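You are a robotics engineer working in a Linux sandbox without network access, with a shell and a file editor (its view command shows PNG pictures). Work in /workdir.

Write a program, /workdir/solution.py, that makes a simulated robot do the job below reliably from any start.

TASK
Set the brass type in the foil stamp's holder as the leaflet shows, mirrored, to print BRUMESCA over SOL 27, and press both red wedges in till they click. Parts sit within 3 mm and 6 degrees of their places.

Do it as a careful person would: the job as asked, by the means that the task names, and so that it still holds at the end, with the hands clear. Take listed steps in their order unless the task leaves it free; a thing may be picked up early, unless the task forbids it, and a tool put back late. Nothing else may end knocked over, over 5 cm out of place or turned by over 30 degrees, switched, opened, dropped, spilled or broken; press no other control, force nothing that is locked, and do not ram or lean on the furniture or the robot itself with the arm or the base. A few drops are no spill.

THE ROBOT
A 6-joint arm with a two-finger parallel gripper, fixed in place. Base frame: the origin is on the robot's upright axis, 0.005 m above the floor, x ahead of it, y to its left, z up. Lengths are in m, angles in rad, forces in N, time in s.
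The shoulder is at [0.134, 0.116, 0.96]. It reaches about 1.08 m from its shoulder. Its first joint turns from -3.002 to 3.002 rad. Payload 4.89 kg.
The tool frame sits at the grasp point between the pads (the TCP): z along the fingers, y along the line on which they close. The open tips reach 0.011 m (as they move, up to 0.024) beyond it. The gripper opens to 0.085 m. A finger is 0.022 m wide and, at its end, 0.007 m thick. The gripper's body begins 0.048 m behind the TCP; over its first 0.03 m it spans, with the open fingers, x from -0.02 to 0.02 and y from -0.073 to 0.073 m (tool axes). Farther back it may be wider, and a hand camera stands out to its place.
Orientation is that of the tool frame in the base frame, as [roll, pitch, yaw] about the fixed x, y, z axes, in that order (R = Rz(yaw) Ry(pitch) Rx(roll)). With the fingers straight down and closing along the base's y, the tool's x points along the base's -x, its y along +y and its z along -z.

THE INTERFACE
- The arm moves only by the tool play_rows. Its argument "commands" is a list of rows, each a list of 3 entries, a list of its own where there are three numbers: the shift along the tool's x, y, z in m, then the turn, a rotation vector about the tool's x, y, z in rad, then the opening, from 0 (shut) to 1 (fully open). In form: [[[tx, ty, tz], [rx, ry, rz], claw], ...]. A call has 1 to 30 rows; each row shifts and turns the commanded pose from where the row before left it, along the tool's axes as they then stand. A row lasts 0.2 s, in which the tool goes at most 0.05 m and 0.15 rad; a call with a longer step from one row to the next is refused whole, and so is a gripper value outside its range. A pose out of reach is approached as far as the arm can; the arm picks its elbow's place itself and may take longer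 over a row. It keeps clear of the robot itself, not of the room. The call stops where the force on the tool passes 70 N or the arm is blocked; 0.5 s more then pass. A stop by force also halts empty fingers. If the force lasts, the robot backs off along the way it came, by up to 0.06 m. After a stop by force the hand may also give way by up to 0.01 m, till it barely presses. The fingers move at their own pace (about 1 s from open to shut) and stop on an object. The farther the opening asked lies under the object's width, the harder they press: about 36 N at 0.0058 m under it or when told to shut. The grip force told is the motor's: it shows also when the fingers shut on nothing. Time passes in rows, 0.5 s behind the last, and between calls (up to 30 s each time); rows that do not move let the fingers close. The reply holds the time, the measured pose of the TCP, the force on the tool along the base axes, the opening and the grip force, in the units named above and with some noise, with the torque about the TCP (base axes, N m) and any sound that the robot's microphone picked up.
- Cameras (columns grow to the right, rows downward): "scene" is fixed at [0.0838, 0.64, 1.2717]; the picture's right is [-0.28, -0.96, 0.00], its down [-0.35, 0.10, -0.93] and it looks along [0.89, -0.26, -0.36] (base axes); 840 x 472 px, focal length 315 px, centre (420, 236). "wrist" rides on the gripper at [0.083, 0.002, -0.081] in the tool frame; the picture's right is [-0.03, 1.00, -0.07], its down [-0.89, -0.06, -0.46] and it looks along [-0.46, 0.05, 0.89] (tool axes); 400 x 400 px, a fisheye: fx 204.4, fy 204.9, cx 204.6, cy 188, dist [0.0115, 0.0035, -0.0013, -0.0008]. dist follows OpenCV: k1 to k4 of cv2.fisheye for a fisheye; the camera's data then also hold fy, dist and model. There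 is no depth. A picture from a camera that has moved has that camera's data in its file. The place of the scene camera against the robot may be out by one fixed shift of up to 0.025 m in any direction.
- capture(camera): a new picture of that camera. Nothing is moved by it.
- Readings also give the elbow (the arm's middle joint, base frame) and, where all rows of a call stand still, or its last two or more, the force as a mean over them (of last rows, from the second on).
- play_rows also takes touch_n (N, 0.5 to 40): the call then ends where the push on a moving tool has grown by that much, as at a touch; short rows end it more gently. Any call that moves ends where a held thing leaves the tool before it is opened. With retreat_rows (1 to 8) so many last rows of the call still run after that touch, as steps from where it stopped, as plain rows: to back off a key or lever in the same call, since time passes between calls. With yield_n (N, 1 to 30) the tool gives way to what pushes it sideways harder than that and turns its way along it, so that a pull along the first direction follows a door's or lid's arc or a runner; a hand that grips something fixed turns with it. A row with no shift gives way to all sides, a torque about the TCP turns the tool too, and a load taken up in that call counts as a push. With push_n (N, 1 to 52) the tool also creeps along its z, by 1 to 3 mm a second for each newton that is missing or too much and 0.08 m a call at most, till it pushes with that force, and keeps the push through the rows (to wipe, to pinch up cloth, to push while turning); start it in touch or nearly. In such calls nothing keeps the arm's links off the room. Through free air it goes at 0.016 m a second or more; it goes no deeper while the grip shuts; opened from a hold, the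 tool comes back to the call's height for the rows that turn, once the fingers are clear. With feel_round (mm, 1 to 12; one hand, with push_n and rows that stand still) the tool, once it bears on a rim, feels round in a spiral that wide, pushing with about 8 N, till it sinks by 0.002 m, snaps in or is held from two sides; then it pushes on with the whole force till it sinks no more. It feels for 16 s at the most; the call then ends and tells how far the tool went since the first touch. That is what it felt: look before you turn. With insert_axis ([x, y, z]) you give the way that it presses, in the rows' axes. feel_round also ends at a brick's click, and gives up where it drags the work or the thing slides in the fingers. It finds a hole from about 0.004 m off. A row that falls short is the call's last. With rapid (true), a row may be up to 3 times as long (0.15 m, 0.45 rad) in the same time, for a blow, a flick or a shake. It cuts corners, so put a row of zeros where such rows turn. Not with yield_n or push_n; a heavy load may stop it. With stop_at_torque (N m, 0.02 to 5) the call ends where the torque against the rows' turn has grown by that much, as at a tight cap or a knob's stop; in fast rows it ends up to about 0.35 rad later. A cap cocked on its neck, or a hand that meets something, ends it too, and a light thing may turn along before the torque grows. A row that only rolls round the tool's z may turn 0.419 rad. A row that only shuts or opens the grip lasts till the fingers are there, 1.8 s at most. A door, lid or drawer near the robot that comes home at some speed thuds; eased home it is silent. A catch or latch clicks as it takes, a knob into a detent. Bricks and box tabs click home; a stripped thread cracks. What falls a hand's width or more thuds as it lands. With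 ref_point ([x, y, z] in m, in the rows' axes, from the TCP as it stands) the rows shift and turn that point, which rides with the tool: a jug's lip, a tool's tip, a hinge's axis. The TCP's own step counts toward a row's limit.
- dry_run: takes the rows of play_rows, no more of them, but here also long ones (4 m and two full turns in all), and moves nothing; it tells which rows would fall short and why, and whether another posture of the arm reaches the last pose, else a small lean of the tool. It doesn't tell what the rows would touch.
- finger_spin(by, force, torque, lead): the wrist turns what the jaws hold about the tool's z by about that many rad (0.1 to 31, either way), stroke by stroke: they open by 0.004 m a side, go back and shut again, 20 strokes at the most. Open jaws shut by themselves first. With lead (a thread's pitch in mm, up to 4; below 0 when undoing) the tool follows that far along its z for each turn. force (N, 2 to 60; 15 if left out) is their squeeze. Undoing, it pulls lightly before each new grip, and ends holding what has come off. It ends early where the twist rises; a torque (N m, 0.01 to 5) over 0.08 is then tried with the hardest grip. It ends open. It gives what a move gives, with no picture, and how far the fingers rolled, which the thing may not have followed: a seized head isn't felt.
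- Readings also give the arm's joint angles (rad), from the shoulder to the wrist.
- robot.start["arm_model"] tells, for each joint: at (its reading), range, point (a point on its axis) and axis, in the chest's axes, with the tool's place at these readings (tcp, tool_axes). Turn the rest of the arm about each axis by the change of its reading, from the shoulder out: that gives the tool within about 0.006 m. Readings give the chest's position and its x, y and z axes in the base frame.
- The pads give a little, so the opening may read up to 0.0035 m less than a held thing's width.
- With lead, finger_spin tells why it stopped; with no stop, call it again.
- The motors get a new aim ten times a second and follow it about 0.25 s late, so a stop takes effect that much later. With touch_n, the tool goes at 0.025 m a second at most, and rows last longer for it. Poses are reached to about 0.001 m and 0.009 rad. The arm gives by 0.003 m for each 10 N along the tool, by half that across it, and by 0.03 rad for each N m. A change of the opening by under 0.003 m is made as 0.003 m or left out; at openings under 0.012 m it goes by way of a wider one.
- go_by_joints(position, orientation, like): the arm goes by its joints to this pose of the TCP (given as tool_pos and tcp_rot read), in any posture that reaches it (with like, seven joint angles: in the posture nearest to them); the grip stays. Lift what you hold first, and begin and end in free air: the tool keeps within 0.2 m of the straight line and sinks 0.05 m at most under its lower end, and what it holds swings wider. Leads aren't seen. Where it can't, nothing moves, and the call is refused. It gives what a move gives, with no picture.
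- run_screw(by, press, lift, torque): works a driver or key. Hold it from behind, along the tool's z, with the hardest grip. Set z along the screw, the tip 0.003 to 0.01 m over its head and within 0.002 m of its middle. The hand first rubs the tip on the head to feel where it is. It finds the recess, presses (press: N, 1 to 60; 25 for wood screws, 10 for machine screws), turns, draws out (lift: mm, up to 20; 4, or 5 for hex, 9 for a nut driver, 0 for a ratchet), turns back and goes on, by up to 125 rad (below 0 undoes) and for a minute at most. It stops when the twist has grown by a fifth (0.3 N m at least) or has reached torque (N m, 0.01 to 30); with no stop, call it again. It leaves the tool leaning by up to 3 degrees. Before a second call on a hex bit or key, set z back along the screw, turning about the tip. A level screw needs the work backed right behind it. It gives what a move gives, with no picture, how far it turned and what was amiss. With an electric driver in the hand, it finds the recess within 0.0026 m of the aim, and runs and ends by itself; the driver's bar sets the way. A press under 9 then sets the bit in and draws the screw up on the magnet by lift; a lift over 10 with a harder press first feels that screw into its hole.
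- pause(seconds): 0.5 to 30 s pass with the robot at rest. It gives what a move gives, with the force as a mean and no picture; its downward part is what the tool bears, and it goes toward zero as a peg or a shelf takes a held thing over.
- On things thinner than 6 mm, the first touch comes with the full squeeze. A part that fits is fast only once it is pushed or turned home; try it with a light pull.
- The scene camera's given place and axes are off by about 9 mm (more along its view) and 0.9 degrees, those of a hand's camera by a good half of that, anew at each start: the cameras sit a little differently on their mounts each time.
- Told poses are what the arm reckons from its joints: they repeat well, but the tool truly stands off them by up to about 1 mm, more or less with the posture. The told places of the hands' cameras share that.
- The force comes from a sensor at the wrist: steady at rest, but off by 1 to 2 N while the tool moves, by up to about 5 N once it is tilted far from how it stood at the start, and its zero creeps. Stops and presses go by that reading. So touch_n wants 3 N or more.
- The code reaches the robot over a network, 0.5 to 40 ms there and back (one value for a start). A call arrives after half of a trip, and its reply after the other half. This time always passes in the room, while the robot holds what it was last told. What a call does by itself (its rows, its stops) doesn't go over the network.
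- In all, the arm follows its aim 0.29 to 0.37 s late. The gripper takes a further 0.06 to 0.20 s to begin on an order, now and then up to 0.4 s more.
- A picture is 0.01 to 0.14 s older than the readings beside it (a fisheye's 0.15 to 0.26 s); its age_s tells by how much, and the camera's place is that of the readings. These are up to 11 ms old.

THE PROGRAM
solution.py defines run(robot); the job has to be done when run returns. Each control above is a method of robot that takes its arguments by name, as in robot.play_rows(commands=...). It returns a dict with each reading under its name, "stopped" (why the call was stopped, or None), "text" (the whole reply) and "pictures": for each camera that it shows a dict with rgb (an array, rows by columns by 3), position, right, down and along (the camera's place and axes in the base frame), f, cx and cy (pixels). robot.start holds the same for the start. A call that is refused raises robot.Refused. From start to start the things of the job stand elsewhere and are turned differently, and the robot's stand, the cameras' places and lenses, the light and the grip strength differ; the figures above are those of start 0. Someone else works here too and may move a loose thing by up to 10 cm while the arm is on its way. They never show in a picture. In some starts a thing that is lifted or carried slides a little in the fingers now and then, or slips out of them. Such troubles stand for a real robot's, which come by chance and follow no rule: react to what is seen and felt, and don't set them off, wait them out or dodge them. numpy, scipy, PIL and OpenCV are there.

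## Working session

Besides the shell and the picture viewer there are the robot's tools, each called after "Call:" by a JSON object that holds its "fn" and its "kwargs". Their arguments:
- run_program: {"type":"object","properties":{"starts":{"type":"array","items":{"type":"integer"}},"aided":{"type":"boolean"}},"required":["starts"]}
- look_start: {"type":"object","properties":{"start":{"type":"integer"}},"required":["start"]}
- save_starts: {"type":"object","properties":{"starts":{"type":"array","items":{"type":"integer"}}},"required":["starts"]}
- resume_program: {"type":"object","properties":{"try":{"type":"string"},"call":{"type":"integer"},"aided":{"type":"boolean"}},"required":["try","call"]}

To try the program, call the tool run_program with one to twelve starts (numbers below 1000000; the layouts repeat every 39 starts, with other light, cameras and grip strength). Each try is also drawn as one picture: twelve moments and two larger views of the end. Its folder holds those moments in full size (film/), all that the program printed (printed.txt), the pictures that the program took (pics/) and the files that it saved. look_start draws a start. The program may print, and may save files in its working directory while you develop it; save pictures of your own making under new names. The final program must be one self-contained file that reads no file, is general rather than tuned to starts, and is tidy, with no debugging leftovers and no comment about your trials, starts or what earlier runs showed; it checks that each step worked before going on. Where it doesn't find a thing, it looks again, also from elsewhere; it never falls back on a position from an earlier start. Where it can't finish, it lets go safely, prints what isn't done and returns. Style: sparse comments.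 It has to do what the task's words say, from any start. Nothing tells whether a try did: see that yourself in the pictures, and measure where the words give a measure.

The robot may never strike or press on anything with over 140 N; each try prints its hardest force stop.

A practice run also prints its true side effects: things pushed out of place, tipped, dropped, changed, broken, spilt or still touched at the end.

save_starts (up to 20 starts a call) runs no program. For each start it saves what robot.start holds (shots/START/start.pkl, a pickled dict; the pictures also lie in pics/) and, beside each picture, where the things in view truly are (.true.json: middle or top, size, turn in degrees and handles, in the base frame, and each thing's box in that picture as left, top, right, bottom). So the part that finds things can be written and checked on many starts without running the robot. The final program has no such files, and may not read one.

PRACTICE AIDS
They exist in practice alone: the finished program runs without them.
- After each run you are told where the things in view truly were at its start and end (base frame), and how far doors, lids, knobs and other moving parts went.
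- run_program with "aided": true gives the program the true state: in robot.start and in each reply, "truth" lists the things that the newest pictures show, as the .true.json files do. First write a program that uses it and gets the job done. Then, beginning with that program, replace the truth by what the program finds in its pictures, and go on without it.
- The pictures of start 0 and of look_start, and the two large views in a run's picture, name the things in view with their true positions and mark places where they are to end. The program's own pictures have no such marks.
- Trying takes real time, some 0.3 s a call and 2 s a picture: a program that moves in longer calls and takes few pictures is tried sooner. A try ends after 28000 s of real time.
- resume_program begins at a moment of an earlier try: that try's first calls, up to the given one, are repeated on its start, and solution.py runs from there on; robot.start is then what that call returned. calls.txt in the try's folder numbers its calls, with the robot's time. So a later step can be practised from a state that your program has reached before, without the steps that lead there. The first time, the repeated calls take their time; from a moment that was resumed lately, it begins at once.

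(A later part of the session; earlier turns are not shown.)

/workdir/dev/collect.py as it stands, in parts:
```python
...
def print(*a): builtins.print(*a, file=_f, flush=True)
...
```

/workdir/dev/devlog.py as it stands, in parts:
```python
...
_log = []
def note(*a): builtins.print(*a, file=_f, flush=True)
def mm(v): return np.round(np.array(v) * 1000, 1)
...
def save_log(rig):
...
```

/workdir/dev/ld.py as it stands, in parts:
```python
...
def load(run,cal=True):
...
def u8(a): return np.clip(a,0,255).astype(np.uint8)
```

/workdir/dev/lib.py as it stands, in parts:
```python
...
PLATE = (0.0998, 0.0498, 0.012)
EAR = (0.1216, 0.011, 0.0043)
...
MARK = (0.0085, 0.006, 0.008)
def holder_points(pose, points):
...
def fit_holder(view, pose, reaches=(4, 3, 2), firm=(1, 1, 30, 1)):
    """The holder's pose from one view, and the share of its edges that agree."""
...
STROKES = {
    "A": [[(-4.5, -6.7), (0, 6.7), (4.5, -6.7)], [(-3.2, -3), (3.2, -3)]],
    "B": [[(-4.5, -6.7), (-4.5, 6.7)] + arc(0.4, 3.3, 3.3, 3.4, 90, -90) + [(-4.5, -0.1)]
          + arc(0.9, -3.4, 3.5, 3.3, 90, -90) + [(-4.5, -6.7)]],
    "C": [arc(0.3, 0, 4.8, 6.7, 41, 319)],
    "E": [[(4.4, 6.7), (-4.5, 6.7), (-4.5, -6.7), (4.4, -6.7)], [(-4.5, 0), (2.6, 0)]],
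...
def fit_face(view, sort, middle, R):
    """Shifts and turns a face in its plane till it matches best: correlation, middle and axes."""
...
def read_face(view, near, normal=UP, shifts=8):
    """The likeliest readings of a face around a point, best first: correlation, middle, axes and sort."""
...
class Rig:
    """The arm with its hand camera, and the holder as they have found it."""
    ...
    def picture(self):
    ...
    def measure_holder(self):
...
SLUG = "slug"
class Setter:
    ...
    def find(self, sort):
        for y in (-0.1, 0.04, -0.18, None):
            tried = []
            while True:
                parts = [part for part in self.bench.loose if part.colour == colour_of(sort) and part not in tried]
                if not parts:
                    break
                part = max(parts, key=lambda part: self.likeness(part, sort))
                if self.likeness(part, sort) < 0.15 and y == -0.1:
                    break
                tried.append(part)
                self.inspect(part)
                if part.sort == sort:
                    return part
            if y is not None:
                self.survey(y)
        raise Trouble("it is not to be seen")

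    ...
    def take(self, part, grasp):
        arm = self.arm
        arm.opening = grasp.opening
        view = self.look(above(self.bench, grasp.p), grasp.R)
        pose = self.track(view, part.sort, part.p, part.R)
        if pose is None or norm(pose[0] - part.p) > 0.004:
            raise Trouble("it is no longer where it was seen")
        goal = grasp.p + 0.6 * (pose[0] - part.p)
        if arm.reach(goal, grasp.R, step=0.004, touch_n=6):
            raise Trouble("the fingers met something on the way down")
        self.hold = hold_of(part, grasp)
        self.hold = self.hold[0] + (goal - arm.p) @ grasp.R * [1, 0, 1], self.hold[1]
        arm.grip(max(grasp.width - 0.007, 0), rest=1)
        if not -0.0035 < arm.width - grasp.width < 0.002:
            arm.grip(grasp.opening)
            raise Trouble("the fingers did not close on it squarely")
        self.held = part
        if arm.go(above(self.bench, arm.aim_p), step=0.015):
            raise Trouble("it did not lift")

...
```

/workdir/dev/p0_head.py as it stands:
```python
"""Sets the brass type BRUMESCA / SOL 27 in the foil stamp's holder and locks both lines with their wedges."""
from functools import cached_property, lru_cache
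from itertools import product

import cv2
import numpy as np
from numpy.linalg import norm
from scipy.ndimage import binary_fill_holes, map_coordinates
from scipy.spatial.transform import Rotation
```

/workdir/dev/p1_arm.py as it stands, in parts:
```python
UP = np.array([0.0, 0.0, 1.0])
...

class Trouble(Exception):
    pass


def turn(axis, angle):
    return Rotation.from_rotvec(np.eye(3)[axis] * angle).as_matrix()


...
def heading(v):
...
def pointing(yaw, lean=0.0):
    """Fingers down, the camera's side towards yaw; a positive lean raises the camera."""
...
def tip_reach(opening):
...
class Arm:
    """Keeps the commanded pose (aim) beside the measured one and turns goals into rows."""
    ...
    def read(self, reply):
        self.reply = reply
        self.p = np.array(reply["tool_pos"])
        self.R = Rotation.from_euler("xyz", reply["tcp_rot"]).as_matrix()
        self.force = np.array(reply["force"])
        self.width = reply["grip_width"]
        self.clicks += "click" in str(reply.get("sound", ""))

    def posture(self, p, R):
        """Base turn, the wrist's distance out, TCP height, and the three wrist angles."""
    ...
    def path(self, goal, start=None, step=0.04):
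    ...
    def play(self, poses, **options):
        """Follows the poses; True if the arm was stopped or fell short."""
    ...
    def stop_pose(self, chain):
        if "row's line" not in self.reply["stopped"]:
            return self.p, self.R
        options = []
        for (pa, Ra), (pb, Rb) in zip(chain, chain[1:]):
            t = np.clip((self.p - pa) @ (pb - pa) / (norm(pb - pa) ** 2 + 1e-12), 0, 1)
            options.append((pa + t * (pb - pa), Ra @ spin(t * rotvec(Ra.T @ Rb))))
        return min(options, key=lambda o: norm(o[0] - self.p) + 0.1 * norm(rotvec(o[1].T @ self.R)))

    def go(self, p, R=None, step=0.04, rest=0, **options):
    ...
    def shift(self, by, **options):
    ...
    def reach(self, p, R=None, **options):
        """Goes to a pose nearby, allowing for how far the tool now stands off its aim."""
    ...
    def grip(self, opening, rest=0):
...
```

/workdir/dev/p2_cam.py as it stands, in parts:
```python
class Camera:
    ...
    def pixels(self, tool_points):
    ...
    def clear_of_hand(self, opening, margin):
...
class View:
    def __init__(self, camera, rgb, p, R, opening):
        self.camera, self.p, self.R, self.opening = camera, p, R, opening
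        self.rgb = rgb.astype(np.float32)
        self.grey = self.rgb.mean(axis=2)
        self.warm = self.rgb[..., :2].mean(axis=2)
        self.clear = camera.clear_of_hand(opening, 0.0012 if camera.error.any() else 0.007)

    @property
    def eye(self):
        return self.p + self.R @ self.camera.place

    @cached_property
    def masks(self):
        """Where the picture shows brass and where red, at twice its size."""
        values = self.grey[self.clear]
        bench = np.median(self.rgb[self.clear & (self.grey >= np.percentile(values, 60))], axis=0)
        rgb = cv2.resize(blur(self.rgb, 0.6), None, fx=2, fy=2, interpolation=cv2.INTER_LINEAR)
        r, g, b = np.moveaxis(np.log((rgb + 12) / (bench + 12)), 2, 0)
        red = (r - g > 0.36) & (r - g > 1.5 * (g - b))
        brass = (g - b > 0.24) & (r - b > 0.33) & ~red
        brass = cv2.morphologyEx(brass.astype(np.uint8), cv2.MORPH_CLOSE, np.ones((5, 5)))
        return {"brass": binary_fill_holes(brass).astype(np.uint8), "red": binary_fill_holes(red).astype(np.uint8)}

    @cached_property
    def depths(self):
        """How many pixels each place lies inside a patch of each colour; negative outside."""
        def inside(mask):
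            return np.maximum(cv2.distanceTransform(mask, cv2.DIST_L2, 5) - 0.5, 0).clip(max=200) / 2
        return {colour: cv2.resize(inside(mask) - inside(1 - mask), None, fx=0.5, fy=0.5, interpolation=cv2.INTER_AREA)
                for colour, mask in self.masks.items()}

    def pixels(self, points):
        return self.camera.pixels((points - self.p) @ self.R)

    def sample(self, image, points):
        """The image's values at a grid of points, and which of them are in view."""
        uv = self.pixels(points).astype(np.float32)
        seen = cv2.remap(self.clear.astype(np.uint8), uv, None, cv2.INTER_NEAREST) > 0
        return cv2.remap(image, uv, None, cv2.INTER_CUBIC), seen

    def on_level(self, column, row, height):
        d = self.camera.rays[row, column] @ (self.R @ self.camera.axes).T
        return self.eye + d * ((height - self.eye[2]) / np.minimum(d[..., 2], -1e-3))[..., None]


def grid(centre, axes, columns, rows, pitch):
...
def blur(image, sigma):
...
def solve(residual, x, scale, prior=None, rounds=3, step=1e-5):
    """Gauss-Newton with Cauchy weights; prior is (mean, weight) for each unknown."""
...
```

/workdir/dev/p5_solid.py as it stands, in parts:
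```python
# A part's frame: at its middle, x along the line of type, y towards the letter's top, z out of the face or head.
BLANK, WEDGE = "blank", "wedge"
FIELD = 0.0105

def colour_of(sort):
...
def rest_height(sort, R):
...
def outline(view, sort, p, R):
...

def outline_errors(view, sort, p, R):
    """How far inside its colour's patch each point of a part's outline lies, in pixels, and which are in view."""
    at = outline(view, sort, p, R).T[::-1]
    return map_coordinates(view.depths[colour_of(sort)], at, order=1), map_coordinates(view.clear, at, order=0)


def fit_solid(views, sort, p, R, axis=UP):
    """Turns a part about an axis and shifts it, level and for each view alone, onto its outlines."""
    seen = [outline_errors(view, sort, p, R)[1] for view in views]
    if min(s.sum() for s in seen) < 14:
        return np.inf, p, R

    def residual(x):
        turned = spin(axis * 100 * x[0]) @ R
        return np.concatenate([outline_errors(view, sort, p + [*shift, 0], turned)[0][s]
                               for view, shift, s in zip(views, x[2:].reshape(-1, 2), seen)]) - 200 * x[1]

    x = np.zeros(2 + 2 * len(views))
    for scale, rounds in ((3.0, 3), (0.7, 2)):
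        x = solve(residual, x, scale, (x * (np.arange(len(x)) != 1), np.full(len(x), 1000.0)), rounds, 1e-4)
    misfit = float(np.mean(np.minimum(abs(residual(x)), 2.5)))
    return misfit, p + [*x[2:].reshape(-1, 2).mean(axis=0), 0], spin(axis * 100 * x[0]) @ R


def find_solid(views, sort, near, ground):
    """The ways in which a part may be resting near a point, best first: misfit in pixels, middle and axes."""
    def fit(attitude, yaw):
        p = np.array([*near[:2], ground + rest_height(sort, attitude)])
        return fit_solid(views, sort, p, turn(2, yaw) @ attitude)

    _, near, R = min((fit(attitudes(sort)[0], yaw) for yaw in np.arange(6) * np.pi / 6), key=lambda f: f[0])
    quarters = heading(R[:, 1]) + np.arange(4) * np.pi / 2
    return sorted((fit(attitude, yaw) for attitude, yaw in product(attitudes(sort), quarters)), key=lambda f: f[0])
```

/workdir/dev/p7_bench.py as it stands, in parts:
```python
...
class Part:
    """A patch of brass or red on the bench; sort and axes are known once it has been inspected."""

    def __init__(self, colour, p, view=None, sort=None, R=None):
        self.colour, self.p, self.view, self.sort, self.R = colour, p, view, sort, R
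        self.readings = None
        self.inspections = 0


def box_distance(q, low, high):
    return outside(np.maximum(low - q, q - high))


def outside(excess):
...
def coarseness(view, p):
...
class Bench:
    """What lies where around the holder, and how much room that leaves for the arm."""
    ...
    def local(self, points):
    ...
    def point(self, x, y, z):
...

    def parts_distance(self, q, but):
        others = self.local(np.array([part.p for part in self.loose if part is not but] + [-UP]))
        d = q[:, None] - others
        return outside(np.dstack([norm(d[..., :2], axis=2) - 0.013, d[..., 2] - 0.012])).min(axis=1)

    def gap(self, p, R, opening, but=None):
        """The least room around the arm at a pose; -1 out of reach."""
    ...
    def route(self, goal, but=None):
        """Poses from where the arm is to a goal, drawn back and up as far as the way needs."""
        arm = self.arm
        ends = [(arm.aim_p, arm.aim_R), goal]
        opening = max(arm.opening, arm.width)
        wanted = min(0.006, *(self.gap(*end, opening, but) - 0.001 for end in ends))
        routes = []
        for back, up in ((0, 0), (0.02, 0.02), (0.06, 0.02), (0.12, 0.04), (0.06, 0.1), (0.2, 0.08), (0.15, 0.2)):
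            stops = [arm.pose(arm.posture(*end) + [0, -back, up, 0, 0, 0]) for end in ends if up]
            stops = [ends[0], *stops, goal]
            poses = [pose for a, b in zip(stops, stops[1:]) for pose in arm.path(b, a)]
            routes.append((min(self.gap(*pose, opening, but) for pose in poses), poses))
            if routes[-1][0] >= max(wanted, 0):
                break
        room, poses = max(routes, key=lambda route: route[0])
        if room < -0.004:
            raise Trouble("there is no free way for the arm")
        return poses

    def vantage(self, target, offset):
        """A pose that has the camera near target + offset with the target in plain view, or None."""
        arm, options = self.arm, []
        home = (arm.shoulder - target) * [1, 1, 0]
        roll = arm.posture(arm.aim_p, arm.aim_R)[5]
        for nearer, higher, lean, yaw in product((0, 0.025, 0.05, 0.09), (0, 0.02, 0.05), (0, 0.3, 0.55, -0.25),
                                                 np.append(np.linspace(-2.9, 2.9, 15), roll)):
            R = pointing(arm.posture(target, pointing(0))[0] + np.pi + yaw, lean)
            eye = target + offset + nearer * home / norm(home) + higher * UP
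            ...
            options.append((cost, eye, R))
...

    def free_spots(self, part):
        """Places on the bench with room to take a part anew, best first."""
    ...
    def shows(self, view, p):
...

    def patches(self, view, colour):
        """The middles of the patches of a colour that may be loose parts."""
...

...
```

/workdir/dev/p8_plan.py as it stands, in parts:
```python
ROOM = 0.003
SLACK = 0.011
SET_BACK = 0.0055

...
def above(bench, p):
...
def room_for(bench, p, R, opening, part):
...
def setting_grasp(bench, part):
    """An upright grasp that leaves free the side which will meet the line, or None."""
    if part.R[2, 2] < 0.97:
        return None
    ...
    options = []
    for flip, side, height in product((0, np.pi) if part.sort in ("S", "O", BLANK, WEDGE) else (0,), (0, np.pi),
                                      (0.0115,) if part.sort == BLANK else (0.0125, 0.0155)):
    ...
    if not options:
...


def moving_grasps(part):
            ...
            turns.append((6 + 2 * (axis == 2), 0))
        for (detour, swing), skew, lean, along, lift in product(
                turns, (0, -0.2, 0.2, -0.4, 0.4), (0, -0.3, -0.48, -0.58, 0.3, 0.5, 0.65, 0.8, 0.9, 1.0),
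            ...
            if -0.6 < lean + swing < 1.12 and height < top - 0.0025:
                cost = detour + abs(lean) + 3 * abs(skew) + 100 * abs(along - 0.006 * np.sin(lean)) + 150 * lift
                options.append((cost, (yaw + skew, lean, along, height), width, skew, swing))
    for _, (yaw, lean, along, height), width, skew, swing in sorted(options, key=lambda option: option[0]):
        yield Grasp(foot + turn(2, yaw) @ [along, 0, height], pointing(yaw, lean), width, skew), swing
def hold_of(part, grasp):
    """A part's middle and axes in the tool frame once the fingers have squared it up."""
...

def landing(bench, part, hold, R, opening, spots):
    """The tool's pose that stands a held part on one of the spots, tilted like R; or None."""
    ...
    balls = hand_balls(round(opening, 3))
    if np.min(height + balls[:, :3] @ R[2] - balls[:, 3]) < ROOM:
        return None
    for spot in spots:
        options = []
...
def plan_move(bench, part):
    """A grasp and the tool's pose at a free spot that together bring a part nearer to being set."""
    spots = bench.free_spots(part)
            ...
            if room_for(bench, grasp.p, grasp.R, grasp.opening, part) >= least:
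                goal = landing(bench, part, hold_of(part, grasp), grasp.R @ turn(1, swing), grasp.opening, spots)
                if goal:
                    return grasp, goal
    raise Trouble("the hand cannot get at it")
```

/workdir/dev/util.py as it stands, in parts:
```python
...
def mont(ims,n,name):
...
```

```bash
cd /workdir && python3 - <<'E'
import re
def sub(path, a, b):
    s=open(path).read(); assert a in s, (path,a); open(path,'w').write(s.replace(a,b))
def between(path, a, b, new):
    s=open(path).read(); i=s.index(a); j=s.index(b,i) if b else len(s); open(path,'w').write(s[:i]+new+s[j:])
sub('dev/p1_arm.py','''self.clicks += "click" in str(reply.get("sound", ""))''','''self.clicks += any(sound in str(reply.get("heard")) for sound in ("snap", "click"))''')
between('dev/p2_cam.py','    @cached_property\n    def masks','    @cached_property\n    def depths','''    @cached_property
    def tones(self):
        """The picture at twice its size, as red, green and blue against the bench's own."""
        values = self.grey[self.clear]
        bench = np.median(self.rgb[self.clear & (self.grey >= np.percentile(values, 60))], axis=0)
        return np.moveaxis((cv2.resize(blur(self.rgb, 0.6), None, fx=2, fy=2) + 12) / (bench + 12), 2, 0)

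    @cached_property
    def plain(self):
        r, g, b = self.tones
        return (r < 1.13 * g) & (g < 1.13 * b)

    @cached_property
    def masks(self):
        def grown(core, chroma):
            pale = chroma > np.maximum(0.11, 0.5 * cv2.dilate(chroma, np.ones((7, 7))))
            pale = cv2.morphologyEx((core | pale).astype(np.uint8), cv2.MORPH_CLOSE, np.ones((5, 5)))
            labels = cv2.connectedComponents(pale)[1]
            return binary_fill_holes(np.isin(labels, np.unique(labels[core])) & (pale > 0)).astype(np.uint8)

        r, g, b = self.tones
        reddish = np.log(r / g) > 1.5 * np.log(g / b)
        return {"brass": grown((g > 1.27 * b) & (r > 1.4 * b) & ~reddish, (np.minimum(r, g) - b) * ~reddish),
                "red": grown((r > 1.43 * g) & reddish, (r - np.maximum(g, b)) * reddish)}

''')
between('dev/p5_solid.py','def outline_errors',None,'''def outline_errors(view, sort, p, R):
    """How far inside its colour's patch each point of a part's outline lies, in pixels, and which can be judged."""
    at = outline(view, sort, p, R).T[::-1]
    return map_coordinates(view.depths[colour_of(sort)], at, order=1), map_coordinates(view.free, at, order=0)


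def fit_solid(view, sort, p, R, turning=True):
    """Slides and turns a part onto its outline: misfit in pixels, middle and axes."""
    seen = outline_errors(view, sort, p, R)[1]
    if seen.sum() < 14:
        return 2.5, p, R

    def posed(x):
        return p + [x[0], x[1], 0], turn(2, 100 * x[2] * turning) @ R

    def residual(x):
        return outline_errors(view, sort, *posed(x))[0][seen] - 150 * x[3]

    x = np.zeros(4)
    for scale, rounds in ((3.0, 3), (0.7, 2)):
        x = solve(residual, x, scale, (x * [1, 1, 1, 0], np.full(4, 1000.0)), rounds, 1e-4)
    return (float(np.mean(np.minimum(abs(residual(x)), 2.5))), *posed(x))


def square_up(view, sort, near):
    """A part's middle, and the heading of one of its sides."""
    fits = [fit_solid(view, sort, near, turn(2, yaw) @ attitudes(sort)[0]) for yaw in np.arange(6) * np.pi / 6]
    _, p, R = min(fits, key=lambda fit: fit[0])
    return p, heading(R[:, 1])


def resting_poses(sorts, p, yaw, ground):
    return [(sort, np.array([p[0], p[1], ground + rest_height(sort, R)]), turn(2, yaw + quarter * np.pi / 2) @ R)
            for sort in sorts for R in attitudes(sort) for quarter in range(4 if sort == WEDGE else 2)]
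''')
sub('dev/p5_solid.py','BLANK, WEDGE = "blank", "wedge"','BLANK, WEDGE, SLUG = "blank", "wedge", "slug"')
sub('dev/p2_cam.py','''else 0.007)
''','''else 0.007)
        self.free = self.clear
''')
between('dev/p7_bench.py','    def patches(self',None,'''    def cover(self, view, solids, margin):
        """The pixels that known solids take up."""
        mask = np.zeros(view.clear.shape, np.uint8)
        for sort, p, R in solids:
            if coarseness(view, p) < 1.2:
                polygon = [np.int32(np.round(outline(view, sort, p, R)))]
                cv2.polylines(cv2.fillPoly(mask, polygon, 1), polygon, True, 1, 2 * margin)
        return mask > 0

    def patches(self, view, colour):
        """The middles of the patches of a colour that may be loose parts."""
        free = view.free
        if colour == "red":
            free = free & ~self.cover(view, [(BLANK, self.point(MARK[0] - half, y, 0.004), self.axes) for y, half in CHANNELS], 2)
        mask = view.masks[colour] * free.repeat(2, axis=0).repeat(2, axis=1)
        count, labels, stats, _ = cv2.connectedComponentsWithStats(mask)
        for label in np.flatnonzero((stats[:, 4] > 60) & (stats[:, 4] < 30000) & (np.arange(count) > 0)):
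            patch = (labels == label).astype(np.uint8)
            uv = cv2.findNonZero(patch)[:, 0].astype(np.float32) / 2
            pixel = norm(view.on_level(*uv.mean(axis=0).astype(int), self.level + 0.012) - view.eye) / view.camera.f[0]
            if not 0.5e-4 < len(uv) * pixel ** 2 / 4 < 25e-4:
                continue
            if view.plain[cv2.dilate(patch, np.ones((17, 17))) > cv2.dilate(patch, np.ones((9, 9)))].mean() < 0.35:
                continue
            along = uv @ np.linalg.eigh(np.cov(uv.T))[1][:, 1]
            for piece in np.array_split(uv[np.argsort(along)], max(1, int(np.ptp(along) * pixel / 0.021))):
                p = view.on_level(*np.int32(cv2.minEnclosingCircle(piece)[0]), self.level + 0.012)
                if min(cv2.minAreaRect(piece)[1]) * pixel > 0.008 and self.shows(view, p):
                    yield p

    def update(self, view, held=None):
        def gone(part):
            depth = view.sample(view.depths[part.colour], part.p[None, None])[0][0, 0]
            return part is not held and depth * norm(view.eye - part.p) < -1.5 and self.shows(view, part.p)

        view.free = view.clear & ~self.cover(view, [(part.sort, part.p, part.R) for part in self.set], 3)
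        self.loose = [part for part in self.loose if not gone(part)]
        for colour in ("brass", "red"):
            for p in self.patches(view, colour):
                if held and norm(view.pixels(p) - view.pixels(held.p)) < 40:
                    continue
                twins = [part for part in self.loose if part.colour == colour and norm((part.p - p)[:2]) < 0.015]
                if not twins:
                    self.loose.append(Part(colour, p, view))
                elif twins[0].sort is None and coarseness(view, p) < 1.1 * coarseness(twins[0].view, p):
                    twins[0].p, twins[0].view, twins[0].readings = p, view, None
                    self.loose = [part for part in self.loose if part not in twins[1:]]
''')
between('dev/p7_bench.py','    def __init__(self, colour','def box_distance','''    def __init__(self, colour, p, view):
        self.colour, self.p, self.view = colour, p, view
        self.sort = self.R = self.readings = None
        self.askew = False
        self.failures = 0


''')
sub('dev/p7_bench.py','''    def parts_distance(self''','''    def beside_holder(self, p):
        """How far a point lies outside the holder's outline."""
        return min(outside(abs(self.local(p)[:2]) - size[:2]) for size in (PLATE, EAR))

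    def parts_distance(self''')
sub('dev/p7_bench.py','''            poses = [pose for a, b in zip(stops, stops[1:]) for pose in arm.path(b, a)]
            routes.append((min(self.gap(*pose, opening, but) for pose in poses), poses))
''','''            legs = list(zip(stops[1:], stops))
            room = min(self.gap(*pose, opening, but) for leg in legs for pose in arm.path(*leg, step=0.015))
            routes.append((room, [pose for leg in legs for pose in arm.path(*leg)]))
''')
sub('dev/p7_bench.py','"""A pose that has the camera near target + offset with the target in plain view, or None."""','"""Places near target + offset for the camera, each with the tool\'s axes; handiest first."""')
sub('dev/p8_plan.py','ROOM = 0.003','ROOM = 0.0025')
sub('dev/p8_plan.py','SET_BACK = 0.0055','SET_BACK = 0.0058')
sub('dev/p8_plan.py','if part.R[2, 2] < 0.97:','if part.askew or part.sort == SLUG or part.R[2, 2] < 0.97:')
sub('dev/p8_plan.py','''        for (detour, swing)''','''        if part.askew:
            width = 0.023
        for (detour, swing)''')
sub('dev/p8_plan.py','''+ 150 * lift
''','''+ 150 * lift
                cost += min(part.failures, 3) * variety.random()
''')
sub('dev/p8_plan.py','''    options = []
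    for axis, side''','''    options, variety = [], np.random.default_rng(part.failures)
    for axis, side''')
E
cat > dev/p9_job.py <<'E'
LINES = ([*"BRUMESCA", WEDGE], [*"SOL", BLANK, *"27", WEDGE])
PITCH = 0.0162
SLOTS = [(sort, np.array([((len(line) - 1) / 2 - i) * PITCH, y, PLATE[2] + rest_height(sort, np.eye(3))]))
         for line, (y, _) in zip(LINES, CHANNELS) for i, sort in enumerate(line)]
LOOKING = 0.04


class Searcher:
    """Moves the camera over the bench and works out what lies there."""

    def __init__(self, rig):
        self.rig, self.arm = rig, rig.arm
        self.bench = Bench(rig.arm, rig.holder)
        self.held = self.hold = None

    def travel(self, p, R, rest=0):
        poses = self.bench.route((p, R), self.held)
        if self.arm.play(poses + poses[-1:] * rest):
            raise Trouble("the arm was stopped on its way")

    def follow_held(self):
        self.held.p, self.held.R = self.arm.p + self.arm.R @ self.hold[0], self.arm.R @ self.hold[1]

    def look(self, p, R):
        self.travel(p, R, rest=2)
        view = self.rig.picture()
        if self.held:
            self.follow_held()
        self.bench.update(view, self.held)
        return view

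    def look_at(self, target, offset):
        camera, bench = self.rig.camera, self.bench
        self.arm.opening = LOOKING
        clear = camera.clear_of_hand(LOOKING, 0.003)
        around = grid(target, np.eye(3), 3, 3, 0.022).reshape(-1, 3)
        for eye, R in bench.vantage(target, offset):
            p = eye - R @ camera.place
            p[2] = max(p[2], bench.level + 0.068)
            in_view = map_coordinates(clear, camera.pixels((around - p) @ R).T[::-1], order=0).all()
            if in_view and bench.gap(p, R, LOOKING) > 0.008:
                return self.look(p, R)
        return None

    def look_down(self, target, attempt=0):
        return self.look_at(target, turn(2, 2.4 * attempt) @ [0.03 * (attempt > 0), 0, 0.13])

    def survey(self, y, height):
        for x in (0.29, 0.1, -0.1, -0.3):
            self.look_at(self.bench.point(x, y + 0.05, 0), self.bench.axes @ [0, -0.05, height])

    def likeness(self, part, sort):
        """How promising a patch looks as a part of this sort."""
        if part.sort:
            score = float(part.sort == sort or (part.sort == SLUG and (sort != BLANK or part.askew)))
        elif sort == WEDGE:
            score = 0.8
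        else:
            if part.readings is None:
                part.readings = read_face(part.view, part.p + FIELD * UP, shifts=10)
            best = part.readings[0][0]
            score = max([2 * r[0] - best for r in part.readings if r[3] == sort] + [min(1.15 - best, 0.55)])
        return score - 0.1 * norm(self.bench.local(part.p)) - 0.08 * part.failures

    def inspect(self, part):
        """Looks at a part from close by to find its sort and pose."""
        bench = self.bench
        part.sort, part.askew = None, False
        top = self.look_down(part.p, part.failures)
        if top is not None and part in bench.loose:
            if bench.beside_holder(part.p) > 0.005:
                self.read_type(part, top) or self.read_shape(part, top)
            if part.sort is None and bench.beside_holder(part.p) < 0.016:
                self.read_askew(part, top)
        part.failures += part.sort is None

    def read_type(self, part, top):
        if part.colour == "brass":
            face = np.array([*part.p[:2], self.bench.level + rest_height(SLUG, np.eye(3)) + FIELD])
            score, middle, R, sort = read_face(top, face, shifts=10)[0]
            if score > 0.78:
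                part.sort, part.p, part.R = sort, middle - FIELD * UP, R
        return part.sort

    def side_views(self, p, yaw):
        """Slanting views from both ends of a heading, the robot's end first."""
        side = turn(2, yaw)[:, 0]
        side = side * np.sign(side @ (self.arm.shoulder - p))
        for offset in (0.12 * side, -0.12 * side, turn(2, 0.6) @ side * 0.1):
            view = self.look_at(p, offset + 0.13 * UP)
            if view is not None:
                yield view

    def read_shape(self, part, top):
        sorts = [WEDGE] if part.colour == "red" else [BLANK, SLUG]
        p, yaw = square_up(top, sorts[0], np.array([*part.p[:2], self.bench.level + 0.009]))
        poses = resting_poses(sorts, p, yaw, self.bench.level)
        fits = [[fit_solid(top, *pose) for pose in poses]]
        for quarter in (0, np.pi / 2):
            tries = []
            for view in self.side_views(p, yaw + quarter):
                tries.append([fit_solid(view, *pose) for pose in poses])
                if min(fit[0] for fit in tries[-1]) < 0.5:
                    break
            fits += sorted(tries, key=lambda row: min(fit[0] for fit in row))[:1]
        misfits = np.array([[fit[0] for fit in row] for row in fits])
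        best = np.argmin((misfits / np.maximum(misfits.min(axis=1, keepdims=True), 0.3) ** 2).sum(axis=0))
        good = [row[best] for row in fits if row[best][0] < 0.6]
        self.shape_note = misfits, best, poses
        if len(good) >= 2 and all(norm(fit[1] - good[0][1]) < 0.005 for fit in good):
            part.sort, (_, part.p, part.R) = poses[best][0], good[0]
            if part.sort == SLUG:
                self.find_face(part)
        return part.sort

    def find_face(self, part):
        """Settles at which end a toppled slug has its letter."""
        scores = {1: 0.0, -1: 0.1}
        if abs(part.R[2, 2]) < 0.5:
            scores = {1: 0.55, -1: 0.55}
            for view in self.side_views(part.p, heading(part.R[:, 2])):
                end = int(np.sign((view.eye - part.p) @ part.R[:, 2]))
                scores[end] = read_face(view, part.p + end * 0.0113 * part.R[:, 2], end * part.R[:, 2], 6)[0][0]
                if scores[end] > 0.75:
                    break
        if scores[-1] > scores[1]:
            part.p, part.R = part.p - 0.0015 * part.R[:, 2], part.R @ turn(0, np.pi)

    def read_askew(self, part, top):
        """The rough place of a part that lies on or against the holder."""
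        shape = WEDGE if part.colour == "red" else BLANK
        p, yaw = square_up(top, shape, part.p)
        sight = (top.eye - p) / (top.eye - p)[2]
        places = p + np.outer(self.bench.level + np.arange(0.01, 0.05, 0.002) - p[2], sight)
        cost = np.zeros(len(places))
        for quarter in (0, np.pi / 2):
            for view in islice(self.side_views(p, yaw + quarter), 2):
                for i, place in enumerate(places):
                    errors, seen = outline_errors(view, shape, place, turn(2, yaw))
                    cost[i] += np.where(seen, np.minimum(abs(errors), 6), 3).mean()
        if part in self.bench.loose:
            part.sort = WEDGE if part.colour == "red" else SLUG
            part.p, part.R, part.askew = places[cost.argmin()], turn(2, yaw), True

    def find(self, sort):
        """The next part to handle for a sort: one of that sort, or a toppled slug that may be."""
        for looks, least, sweep in ((3, 0.45, None), (8, 0.3, (-0.1, 0.2)), (12, 0.2, (0.03, 0.2)), (25, -1, (-0.16, 0.24))):
            if sweep:
                self.survey(*sweep)
            tried = []
            for _ in range(looks):
                parts = [part for part in self.bench.loose if part.colour == colour_of(sort) and part not in tried]
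                part = max(parts, key=lambda part: self.likeness(part, sort), default=None)
                if part is None or self.likeness(part, sort) < least:
                    break
                tried.append(part)
                self.inspect(part)
                if part.sort == sort or (part.sort == SLUG and (sort != BLANK or part.askew)):
                    return part
        raise Missing("it is not to be seen")


class Setter(Searcher):
    """Fills the slots in their order and locks each line."""

    def __init__(self, rig):
        super().__init__(rig)
        self.locked = 0

    def track(self, view, part, turning=True):
        """Where a part is now, given about where it should be; None if it is not there."""
        if part.sort in STROKES:
            score, middle, _ = fit_face(view, part.sort, part.p + FIELD * part.R[:, 2], part.R)
            if score > 0.7:
                return middle - FIELD * part.R[:, 2]
        else:
            misfit, p, _ = fit_solid(view, part.sort, part.p, part.R, turning)
            if misfit < 0.7:
                return p
        errors, seen = outline_errors(view, part.sort, part.p, part.R)
        return part.p if np.sum(seen & (abs(errors) < 2.5)) >= 0.35 * seen.sum() else None

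    def rise(self):
        return self.arm.go(above(self.bench, self.arm.aim_p), step=0.015)

    def take(self, part, grasp):
        arm = self.arm
        arm.opening = grasp.opening
        view = self.look(above(self.bench, grasp.p), grasp.R)
        p = part.p if part.askew else self.track(view, part)
        if p is None or norm(p - part.p) > 0.004:
            raise Trouble("it is no longer where it was seen")
        goal = grasp.p + 0.5 * (p - part.p)
        if arm.reach(goal, grasp.R, step=0.003, touch_n=6):
            if arm.p[2] > goal[2] + 0.004:
                raise Trouble("the fingers met something on the way down")
            arm.shift(0.001 * UP)
        middle, axes = hold_of(part, grasp)
        self.hold = middle + (goal - arm.p) @ grasp.R * [1, 0, 1], axes
        arm.grip(0.0 if part.askew else grasp.width - 0.007, rest=1)
        if arm.width < 0.008 or not (part.askew or -0.004 < arm.width - grasp.width < 0.003):
            arm.grip(grasp.opening)
            raise Trouble("the fingers did not close on it squarely")
        self.held, self.held_width = part, arm.width
        if self.rise() or not self.holding():
            raise Trouble("it did not lift")

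    def holding(self):
        return self.held is not None and self.arm.width > max(self.held_width - 0.0055, 0.006)

    def release(self, slack):
        self.follow_held()
        self.arm.grip(self.arm.width + slack, rest=1)
        self.held = None
        self.rise()

    def lay_aside(self, R=None):
        """Stands the held part on a free spot, with the tool tilted like R."""
        arm, bench, part = self.arm, self.bench, self.held
        opening = arm.width + SLACK
        for _ in range(3):
            goal = landing(bench, part, self.hold, arm.aim_R if R is None else R, opening, bench.free_spots(part))
            if goal is None:
                break
            p, R = goal
            self.look(above(bench, p), R)
            if bench.gap(p, R, opening, part) > 0:
                if not arm.reach(p + 0.01 * UP, R, step=0.004, touch_n=6):
                    arm.shift(-0.022 * UP, step=0.0015, touch_n=4)
                self.release(SLACK)
                part.p[2] = bench.level + 0.011
                return
        raise Trouble("there is no room to put it down")

    def holder_in(self, view):
        pose, agreement = fit_holder(view, self.bench.holder, firm=(300, 300, 3e4, 100))
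        return pose if agreement > 0.4 and norm(pose[:2] - self.bench.holder[:2]) < 0.004 else self.bench.holder

    def insert(self, place):
        """Lowers the held part into the channel a little short of its place and slides it up to the line."""
        arm, bench, part = self.arm, self.bench, self.held
        along, across = bench.axes.T[:2]
        R = bench.axes @ self.hold[1].T
        run_in = 0.0006 if part.sort == WEDGE else 0.004
        view = self.look(above(bench, bench.point(*place) - run_in * along - R @ self.hold[0]), R)
        p = self.track(view, part, turning=False)
        self.in_hand = None if p is None else (p - part.p) @ bench.axes
        if p is None or abs((p - part.p) @ along) > 0.0028 or not self.holding():
            raise Trouble("it has slid in the fingers")
        seat = holder_points(self.holder_in(view), place) - R @ self.hold[0] - 0.5 * along * ((p - part.p) @ along)
        for back, aside in ((0, 0), (0, 0.0009), (0, -0.0009), (0.0015, 0), (0.0015, 0.0018), (0.0015, -0.0018)):
            entry = seat - (run_in + back) * along + aside * across
            arm.reach(entry + 0.012 * UP, R, step=0.004, touch_n=7)
            arm.reach(entry - 0.009 * UP, R, step=0.0016, touch_n=7)
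            self.seat_note.append((arm.p - entry) @ bench.axes)
            if arm.p[2] - seat[2] < (0.0045 if part.sort == WEDGE else 0.003):
                break
        else:
            raise Trouble("it does not go into the channel")
        if part.sort != WEDGE:
            arm.shift(0.0012 * UP)
            arm.shift(along * ((seat - arm.p) @ along + 0.0007), step=0.0016, touch_n=4)
        self.release(0.008)

    def sits(self, view, index):
        """Whether a view shows the right part, the right way round, in a slot."""
        sort, place = SLOTS[index]
        holder = self.holder_in(view)
        p, axes = holder_points(holder, place), turn(2, holder[3])
        if sort in STROKES:
            score, middle, R, read = read_face(view, p + FIELD * UP, shifts=5)[0]
            good, middle = score > 0.7 and read == sort, middle - FIELD * UP
        else:
            others = [(part.sort, part.p, part.R) for i, part in enumerate(self.bench.set) if i != index]
            view.free = view.clear & ~self.bench.cover(view, others, 3)
            score, middle, R = fit_solid(view, sort, p, axes)
            good = score < 0.9
        facing = R[:, 0] @ axes[:, 0]
        self.sit_note = round(score, 2), (middle - p) @ axes, np.degrees(heading(R[:, 0] @ axes))
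        return good and norm(middle - p) < 0.0026 and (abs(facing) if sort in REVERSIBLE else facing) > np.cos(0.1)

    def confirm(self, index):
        views = (self.look_down(self.bench.point(*SLOTS[index][1]), attempt) for attempt in range(3))
        return any(view is not None and self.sits(view, index) for view in views)

    def proofread(self):
        """Checks the open line; from its first wrong part on, the parts count as loose again."""
        bench = self.bench
        indices = [i for i in range(self.locked, len(bench.set)) if SLOTS[i][0] in STROKES]
        view = self.look_down(np.mean([bench.set[i].p for i in indices], axis=0)) if indices else None
        for index in indices:
            if not (view is not None and self.sits(view, index) or self.confirm(index)):
                self.unset(index)
                return False
        return True

    def unset(self, index):
        self.bench.loose += self.bench.set[index:]
        del self.bench.set[index:]

    def press(self):
        """Presses the line's wedge with the shut fingers till it clicks."""
        arm, bench = self.arm, self.bench
        head = bench.set[-1].p - SET_BACK * bench.axes[:, 0] + (0.012 + tip_reach(0)) * UP
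        R = min((pointing(bench.holder[3] + yaw) for yaw in (0, np.pi)), key=lambda R: abs(arm.posture(head, R)[5]))
        arm.opening = 0.0
        self.travel(above(bench, head), R, rest=4)
        arm.reach(head - 0.008 * UP, R, step=0.002, touch_n=4)
        if abs(arm.p[2] - head[2]) < 0.005:
            for force in (15, 28, 40, 52):
                if arm.clicks == self.clicks_before:
                    arm.play([(arm.aim_p, arm.aim_R)] * 8, push_n=force)
        arm.shift(0.04 * UP, step=0.015)
        self.rise()
        if arm.clicks == self.clicks_before:
            self.unset(len(bench.set) - 1)
            raise Trouble("it did not click")
        self.locked = len(bench.set)

    def move(self, part):
        grasp, R = plan_move(self.bench, part)
        self.take(part, grasp)
        self.lay_aside(R)

    def clear_holder(self):
        """Takes one stray part off the holder; False if there is none."""
        bench = self.bench
        strays = [part for part in bench.loose if bench.beside_holder(part.p) < -0.005 and part.failures < 4]
        for part in sorted(strays, key=lambda part: bench.local(part.p)[0]):
            self.inspect(part)
            if part.askew:
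                part.failures += 1
                self.move(part)
                part.failures = 0
                return True
        return False

    def fill_slot(self):
        """Sets the next part, or brings it a step nearer to being set."""
        bench, index = self.bench, len(self.bench.set)
        sort, place = SLOTS[index]
        part = self.find(sort)
        grasp = setting_grasp(bench, part) if part.failures < 2 else None
        try:
            self.take(part, grasp) if grasp else self.move(part)
        except Trouble:
            part.failures += 1
            raise
        part.failures = 0
        if grasp:
            self.clicks_before = self.arm.clicks
            self.insert(place)
            if self.arm.clicks == self.clicks_before and not self.confirm(index):
                raise Trouble("it does not sit in its place")
            part.p, part.R = bench.point(*place), bench.axes
            bench.set.append(part)
            bench.loose = [other for other in bench.loose if norm((other.p - part.p)[:2]) > 0.014]

    def recover(self):
        """Gets the hand up and empty after a setback."""
        arm, bench = self.arm, self.bench
        if self.held and not self.holding():
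            self.follow_held()
            lost, self.held = self.held, None
            bench.loose = [part for part in bench.loose if part is not lost]
            self.rise()
            self.look_at(np.array([*lost.p[:2], bench.level]), 0.2 * UP)
        elif arm.p[2] < bench.level + 0.066:
            self.rise()
        if self.held:
            self.lay_aside()

    def work(self):
        steps, reason = Counter(), None
        while self.locked < len(SLOTS):
            index = len(self.bench.set)
            steps[index] += 1
            if steps[index] > 20:
                raise Trouble(reason or "it cannot be brought into its place")
            try:
                if reason:
                    self.recover()
                    self.proofread()
                    reason = None
                elif index > self.locked and SLOTS[index - 1][0] == WEDGE:
                    if self.proofread():
                        self.press()
                elif not self.clear_holder():
                    self.fill_slot()
            except (Trouble, self.rig.robot.Refused) as trouble:
                reason = str(trouble)
                self.trouble_note(trouble)
                steps[index] += 4 * isinstance(trouble, Missing)
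E
python3 - <<'E'
def sub(path, a, b):
    s=open(path).read(); assert a in s, (path,a); open(path,'w').write(s.replace(a,b))
sub('/workdir/dev/p1_arm.py','''class Trouble(Exception):
    pass
''','''class Trouble(Exception):
    pass


class Missing(Trouble):
    pass
''')
sub('/workdir/dev/p0_head.py','from itertools import product','from itertools import islice, product')
sub('/workdir/dev/p0_head.py','from functools','from collections import Counter\nfrom functools')
sub('/workdir/dev/p5_solid.py','FIELD = 0.0105','REVERSIBLE = ("S", "O", BLANK, WEDGE)\nFIELD = 0.0105')
sub('/workdir/dev/p8_plan.py','in ("S", "O", BLANK, WEDGE)','in REVERSIBLE')
sub('/workdir/dev/p8_plan.py','''                goal = landing(bench, part, hold_of(part, grasp), grasp.R @ turn(1, swing), grasp.opening, spots)
                if goal:
                    return grasp, goal
''','''                R = grasp.R @ turn(1, swing)
                if landing(bench, part, hold_of(part, grasp), R, grasp.opening, spots, ROOM):
                    return grasp, R
''')
sub('/workdir/dev/p8_plan.py','def landing(bench, part, hold, R, opening, spots):','def landing(bench, part, hold, R, opening, spots, least=-0.004):')
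sub('/workdir/dev/p8_plan.py','''    if np.min(height + balls[:, :3] @ R[2] - balls[:, 3]) < ROOM:
        return None
''','''    under = np.min(height + balls[:, :3] @ R[2] - balls[:, 3])
    if under < least:
        return None
    height += max(0.004 - under, 0)
''')
sub('/workdir/dev/p8_plan.py','''"""A grasp and the tool's pose at a free spot that together bring a part nearer to being set."""''','''"""A grasp, and the tool's tilt for putting the part down, that bring it nearer to being set."""''')
E
cat > dev/exp2.py <<'E'
def wrapm(cls, name, after=None, before=None):
    f = getattr(cls, name)
    def g(self, *a, **k):
        if before: before(self, *a, **k)
        r = 'EXC'
        try:
            r = f(self, *a, **k)
            return r
        finally:
            if after: after(self, r, *a, **k)
    setattr(cls, name, g)
def near_truth(p):
    return [t for t in _log[-1][5] or [] if norm((np.array(t['centre']) - p)[:2]) < 0.012]
def n_inspect(self, r, part):
    note('  inspect #%d' % (len(_log) - 1), part.sort, 'ASKEW' * part.askew, mm(self.bench.local(part.p)), None if part.R is None else part.R[2].round(1) + 0, [(t['name'], mm(part.p - t['centre']).tolist(), t['tilt']) for t in near_truth(part.p)], len(self.bench.loose))
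wrapm(Searcher, 'inspect', n_inspect)
def n_shape(self, r, part, top):
    m, b, poses = self.shape_note
    alt = [i for i, q in enumerate(poses) if q[0] != poses[b][0] or q[2][:, 2] @ poses[b][2][:, 2] < 0.9 or abs(q[2][:, 1] @ poses[b][2][:, 1]) < 0.9]
    a = min(alt, key=lambda i: m[:, i].sum())
    note('    shape', poses[b][0], m[:, b].round(2), 'alt', poses[a][0], m[:, a].round(2))
wrapm(Searcher, 'read_shape', n_shape)
wrapm(Searcher, 'survey', lambda self, r, *a: note('  SURVEY #%d' % (len(_log) - 1), a, len(self.bench.loose)))
wrapm(Setter, 'fill_slot', None, lambda self: note('==', len(self.bench.set), SLOTS[len(self.bench.set)][0], self.arm.reply['time_s']))
def n_take(self, r, part, g):
    note('  take', np.round(self.arm.posture(g.p, g.R), 2), 'skew', g.skew, 'w', mm(g.width), mm(self.arm.width), 'room', mm(room_for(self.bench, g.p, g.R, g.opening, part)), 'grip', self.arm.reply['grip_force'])
wrapm(Setter, 'take', n_take)
def b_insert(self, place): self.seat_note, self.in_hand = [], None
wrapm(Setter, 'insert', lambda self, r, place: note('  insert #%d hand' % (len(_log) - 1), None if self.in_hand is None else mm(self.in_hand), 'seat', mm(self.seat_note).tolist(), 'RETRY' * (len(self.seat_note) > 1)), b_insert)
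def n_sits(self, r, view, i):
    import sys
    if not r or i == len(self.bench.set):
        note('  sits #%d' % view.index, i, 'ok' if r else 'NO', self.sit_note[0], mm(self.sit_note[1][:2]), round(self.sit_note[2], 1))
wrapm(Setter, 'sits', n_sits)
wrapm(Setter, 'press', lambda self, r: note('  PRESS', self.arm.clicks, self.locked))
def short(reply): return '; '.join(l for l in reply['text'].split('\n') if not l.startswith(('chest', 'joint', 'elbow', 'tool_pos', 'tcp', 'mom', 'mean')))[:300]
Setter.trouble_note = lambda self, t: note('  TROUBLE #%d' % (len(_log) - 1), t, mm(self.bench.local(self.arm.p)), short(self.arm.reply))
def n_play(self, r, poses, **o):
    if self.reply.get('heard'): note('  HEARD', self.reply['heard'], o, self.reply['time_s'])
    if r is True and not o: note('  STOP', short(self.reply), mm(poses[-1][0] - self.p))
wrapm(Arm, 'play', n_play)
def run(robot):
    rig = Rig(robot)
    t0 = time.process_time()
    try:
        rig.measure_holder()
        note('holder', rig.holder.round(4), rig.camera.error.round(4))
        s = Setter(rig)
        s.survey(-0.07, 0.22)
        s.work()
        note('DONE', rig.arm.reply['time_s'], len(_log), round(time.process_time() - t0))
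    except Exception:
        note('FAILED', traceback.format_exc())
    finally:
        save_log(rig)
E
dev/build.sh dev/devlog.py dev/exp2.py
cat > /tmp/c.py <<'E'
from ld import *
import time
class Rb: start=pickle.load(open('/workdir/shots/0/start.pkl','rb'))
ims=[]
for run in ['007_start9','007_start5','008_start8','008_start2','008_start6','008_start3','010_start0']:
    V,pose=load(run)
    B=Bench(Arm(Rb),pose);t0=time.time();n=[]
    V=[v for v in V if v.tag not in('start','survey','calib')][-25:]
    for v in V: B.update(v);n.append(len(B.loose))
    print(run,n,round((time.time()-t0)/len(V),3))
    for v in V[0:3:2]:
        im=u8(v.rgb).copy();im[abs(v.depths['brass'])<0.6]=(0,255,0);im[abs(v.depths['red'])<0.6]=(0,0,255);ims.append(im)
mont(ims[:12],4,'a')
E
./py /tmp/c.py
```

```text
007_start9 [13, 25, 40, 39, 40, 40, 30, 34, 37, 37, 29, 31, 31, 31, 33, 32, 32, 32, 32, 33, 33] 0.131
007_start5 [21, 27, 36, 39, 40, 40, 39, 39, 39, 39, 36, 39, 39, 37, 31, 31, 31, 35, 35] 0.135
008_start8 [15, 22, 30, 30, 31, 31, 32, 32, 33, 34, 38, 34, 34, 34, 34, 34, 37, 36, 34] 0.133
008_start2 [18, 28, 29, 31, 32, 32, 32, 32, 28, 26, 26, 26, 26, 26, 25, 25, 24, 24, 24, 23] 0.117
008_start6 [10, 17, 20, 21, 21, 21, 21, 21, 21, 21, 21, 21, 21, 21, 21, 21, 21, 21, 21] 0.14
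008_start3 [20, 34, 47, 48, 48, 48, 48, 38, 38, 38, 38, 35, 39, 39, 39, 39, 39, 39, 36] 0.135
010_start0 [6, 6, 6, 8, 9, 9, 9, 8, 9, 10, 11, 12, 13, 13, 14, 14, 14, 14, 15, 16, 17, 16, 17, 18, 18] 0.108
```

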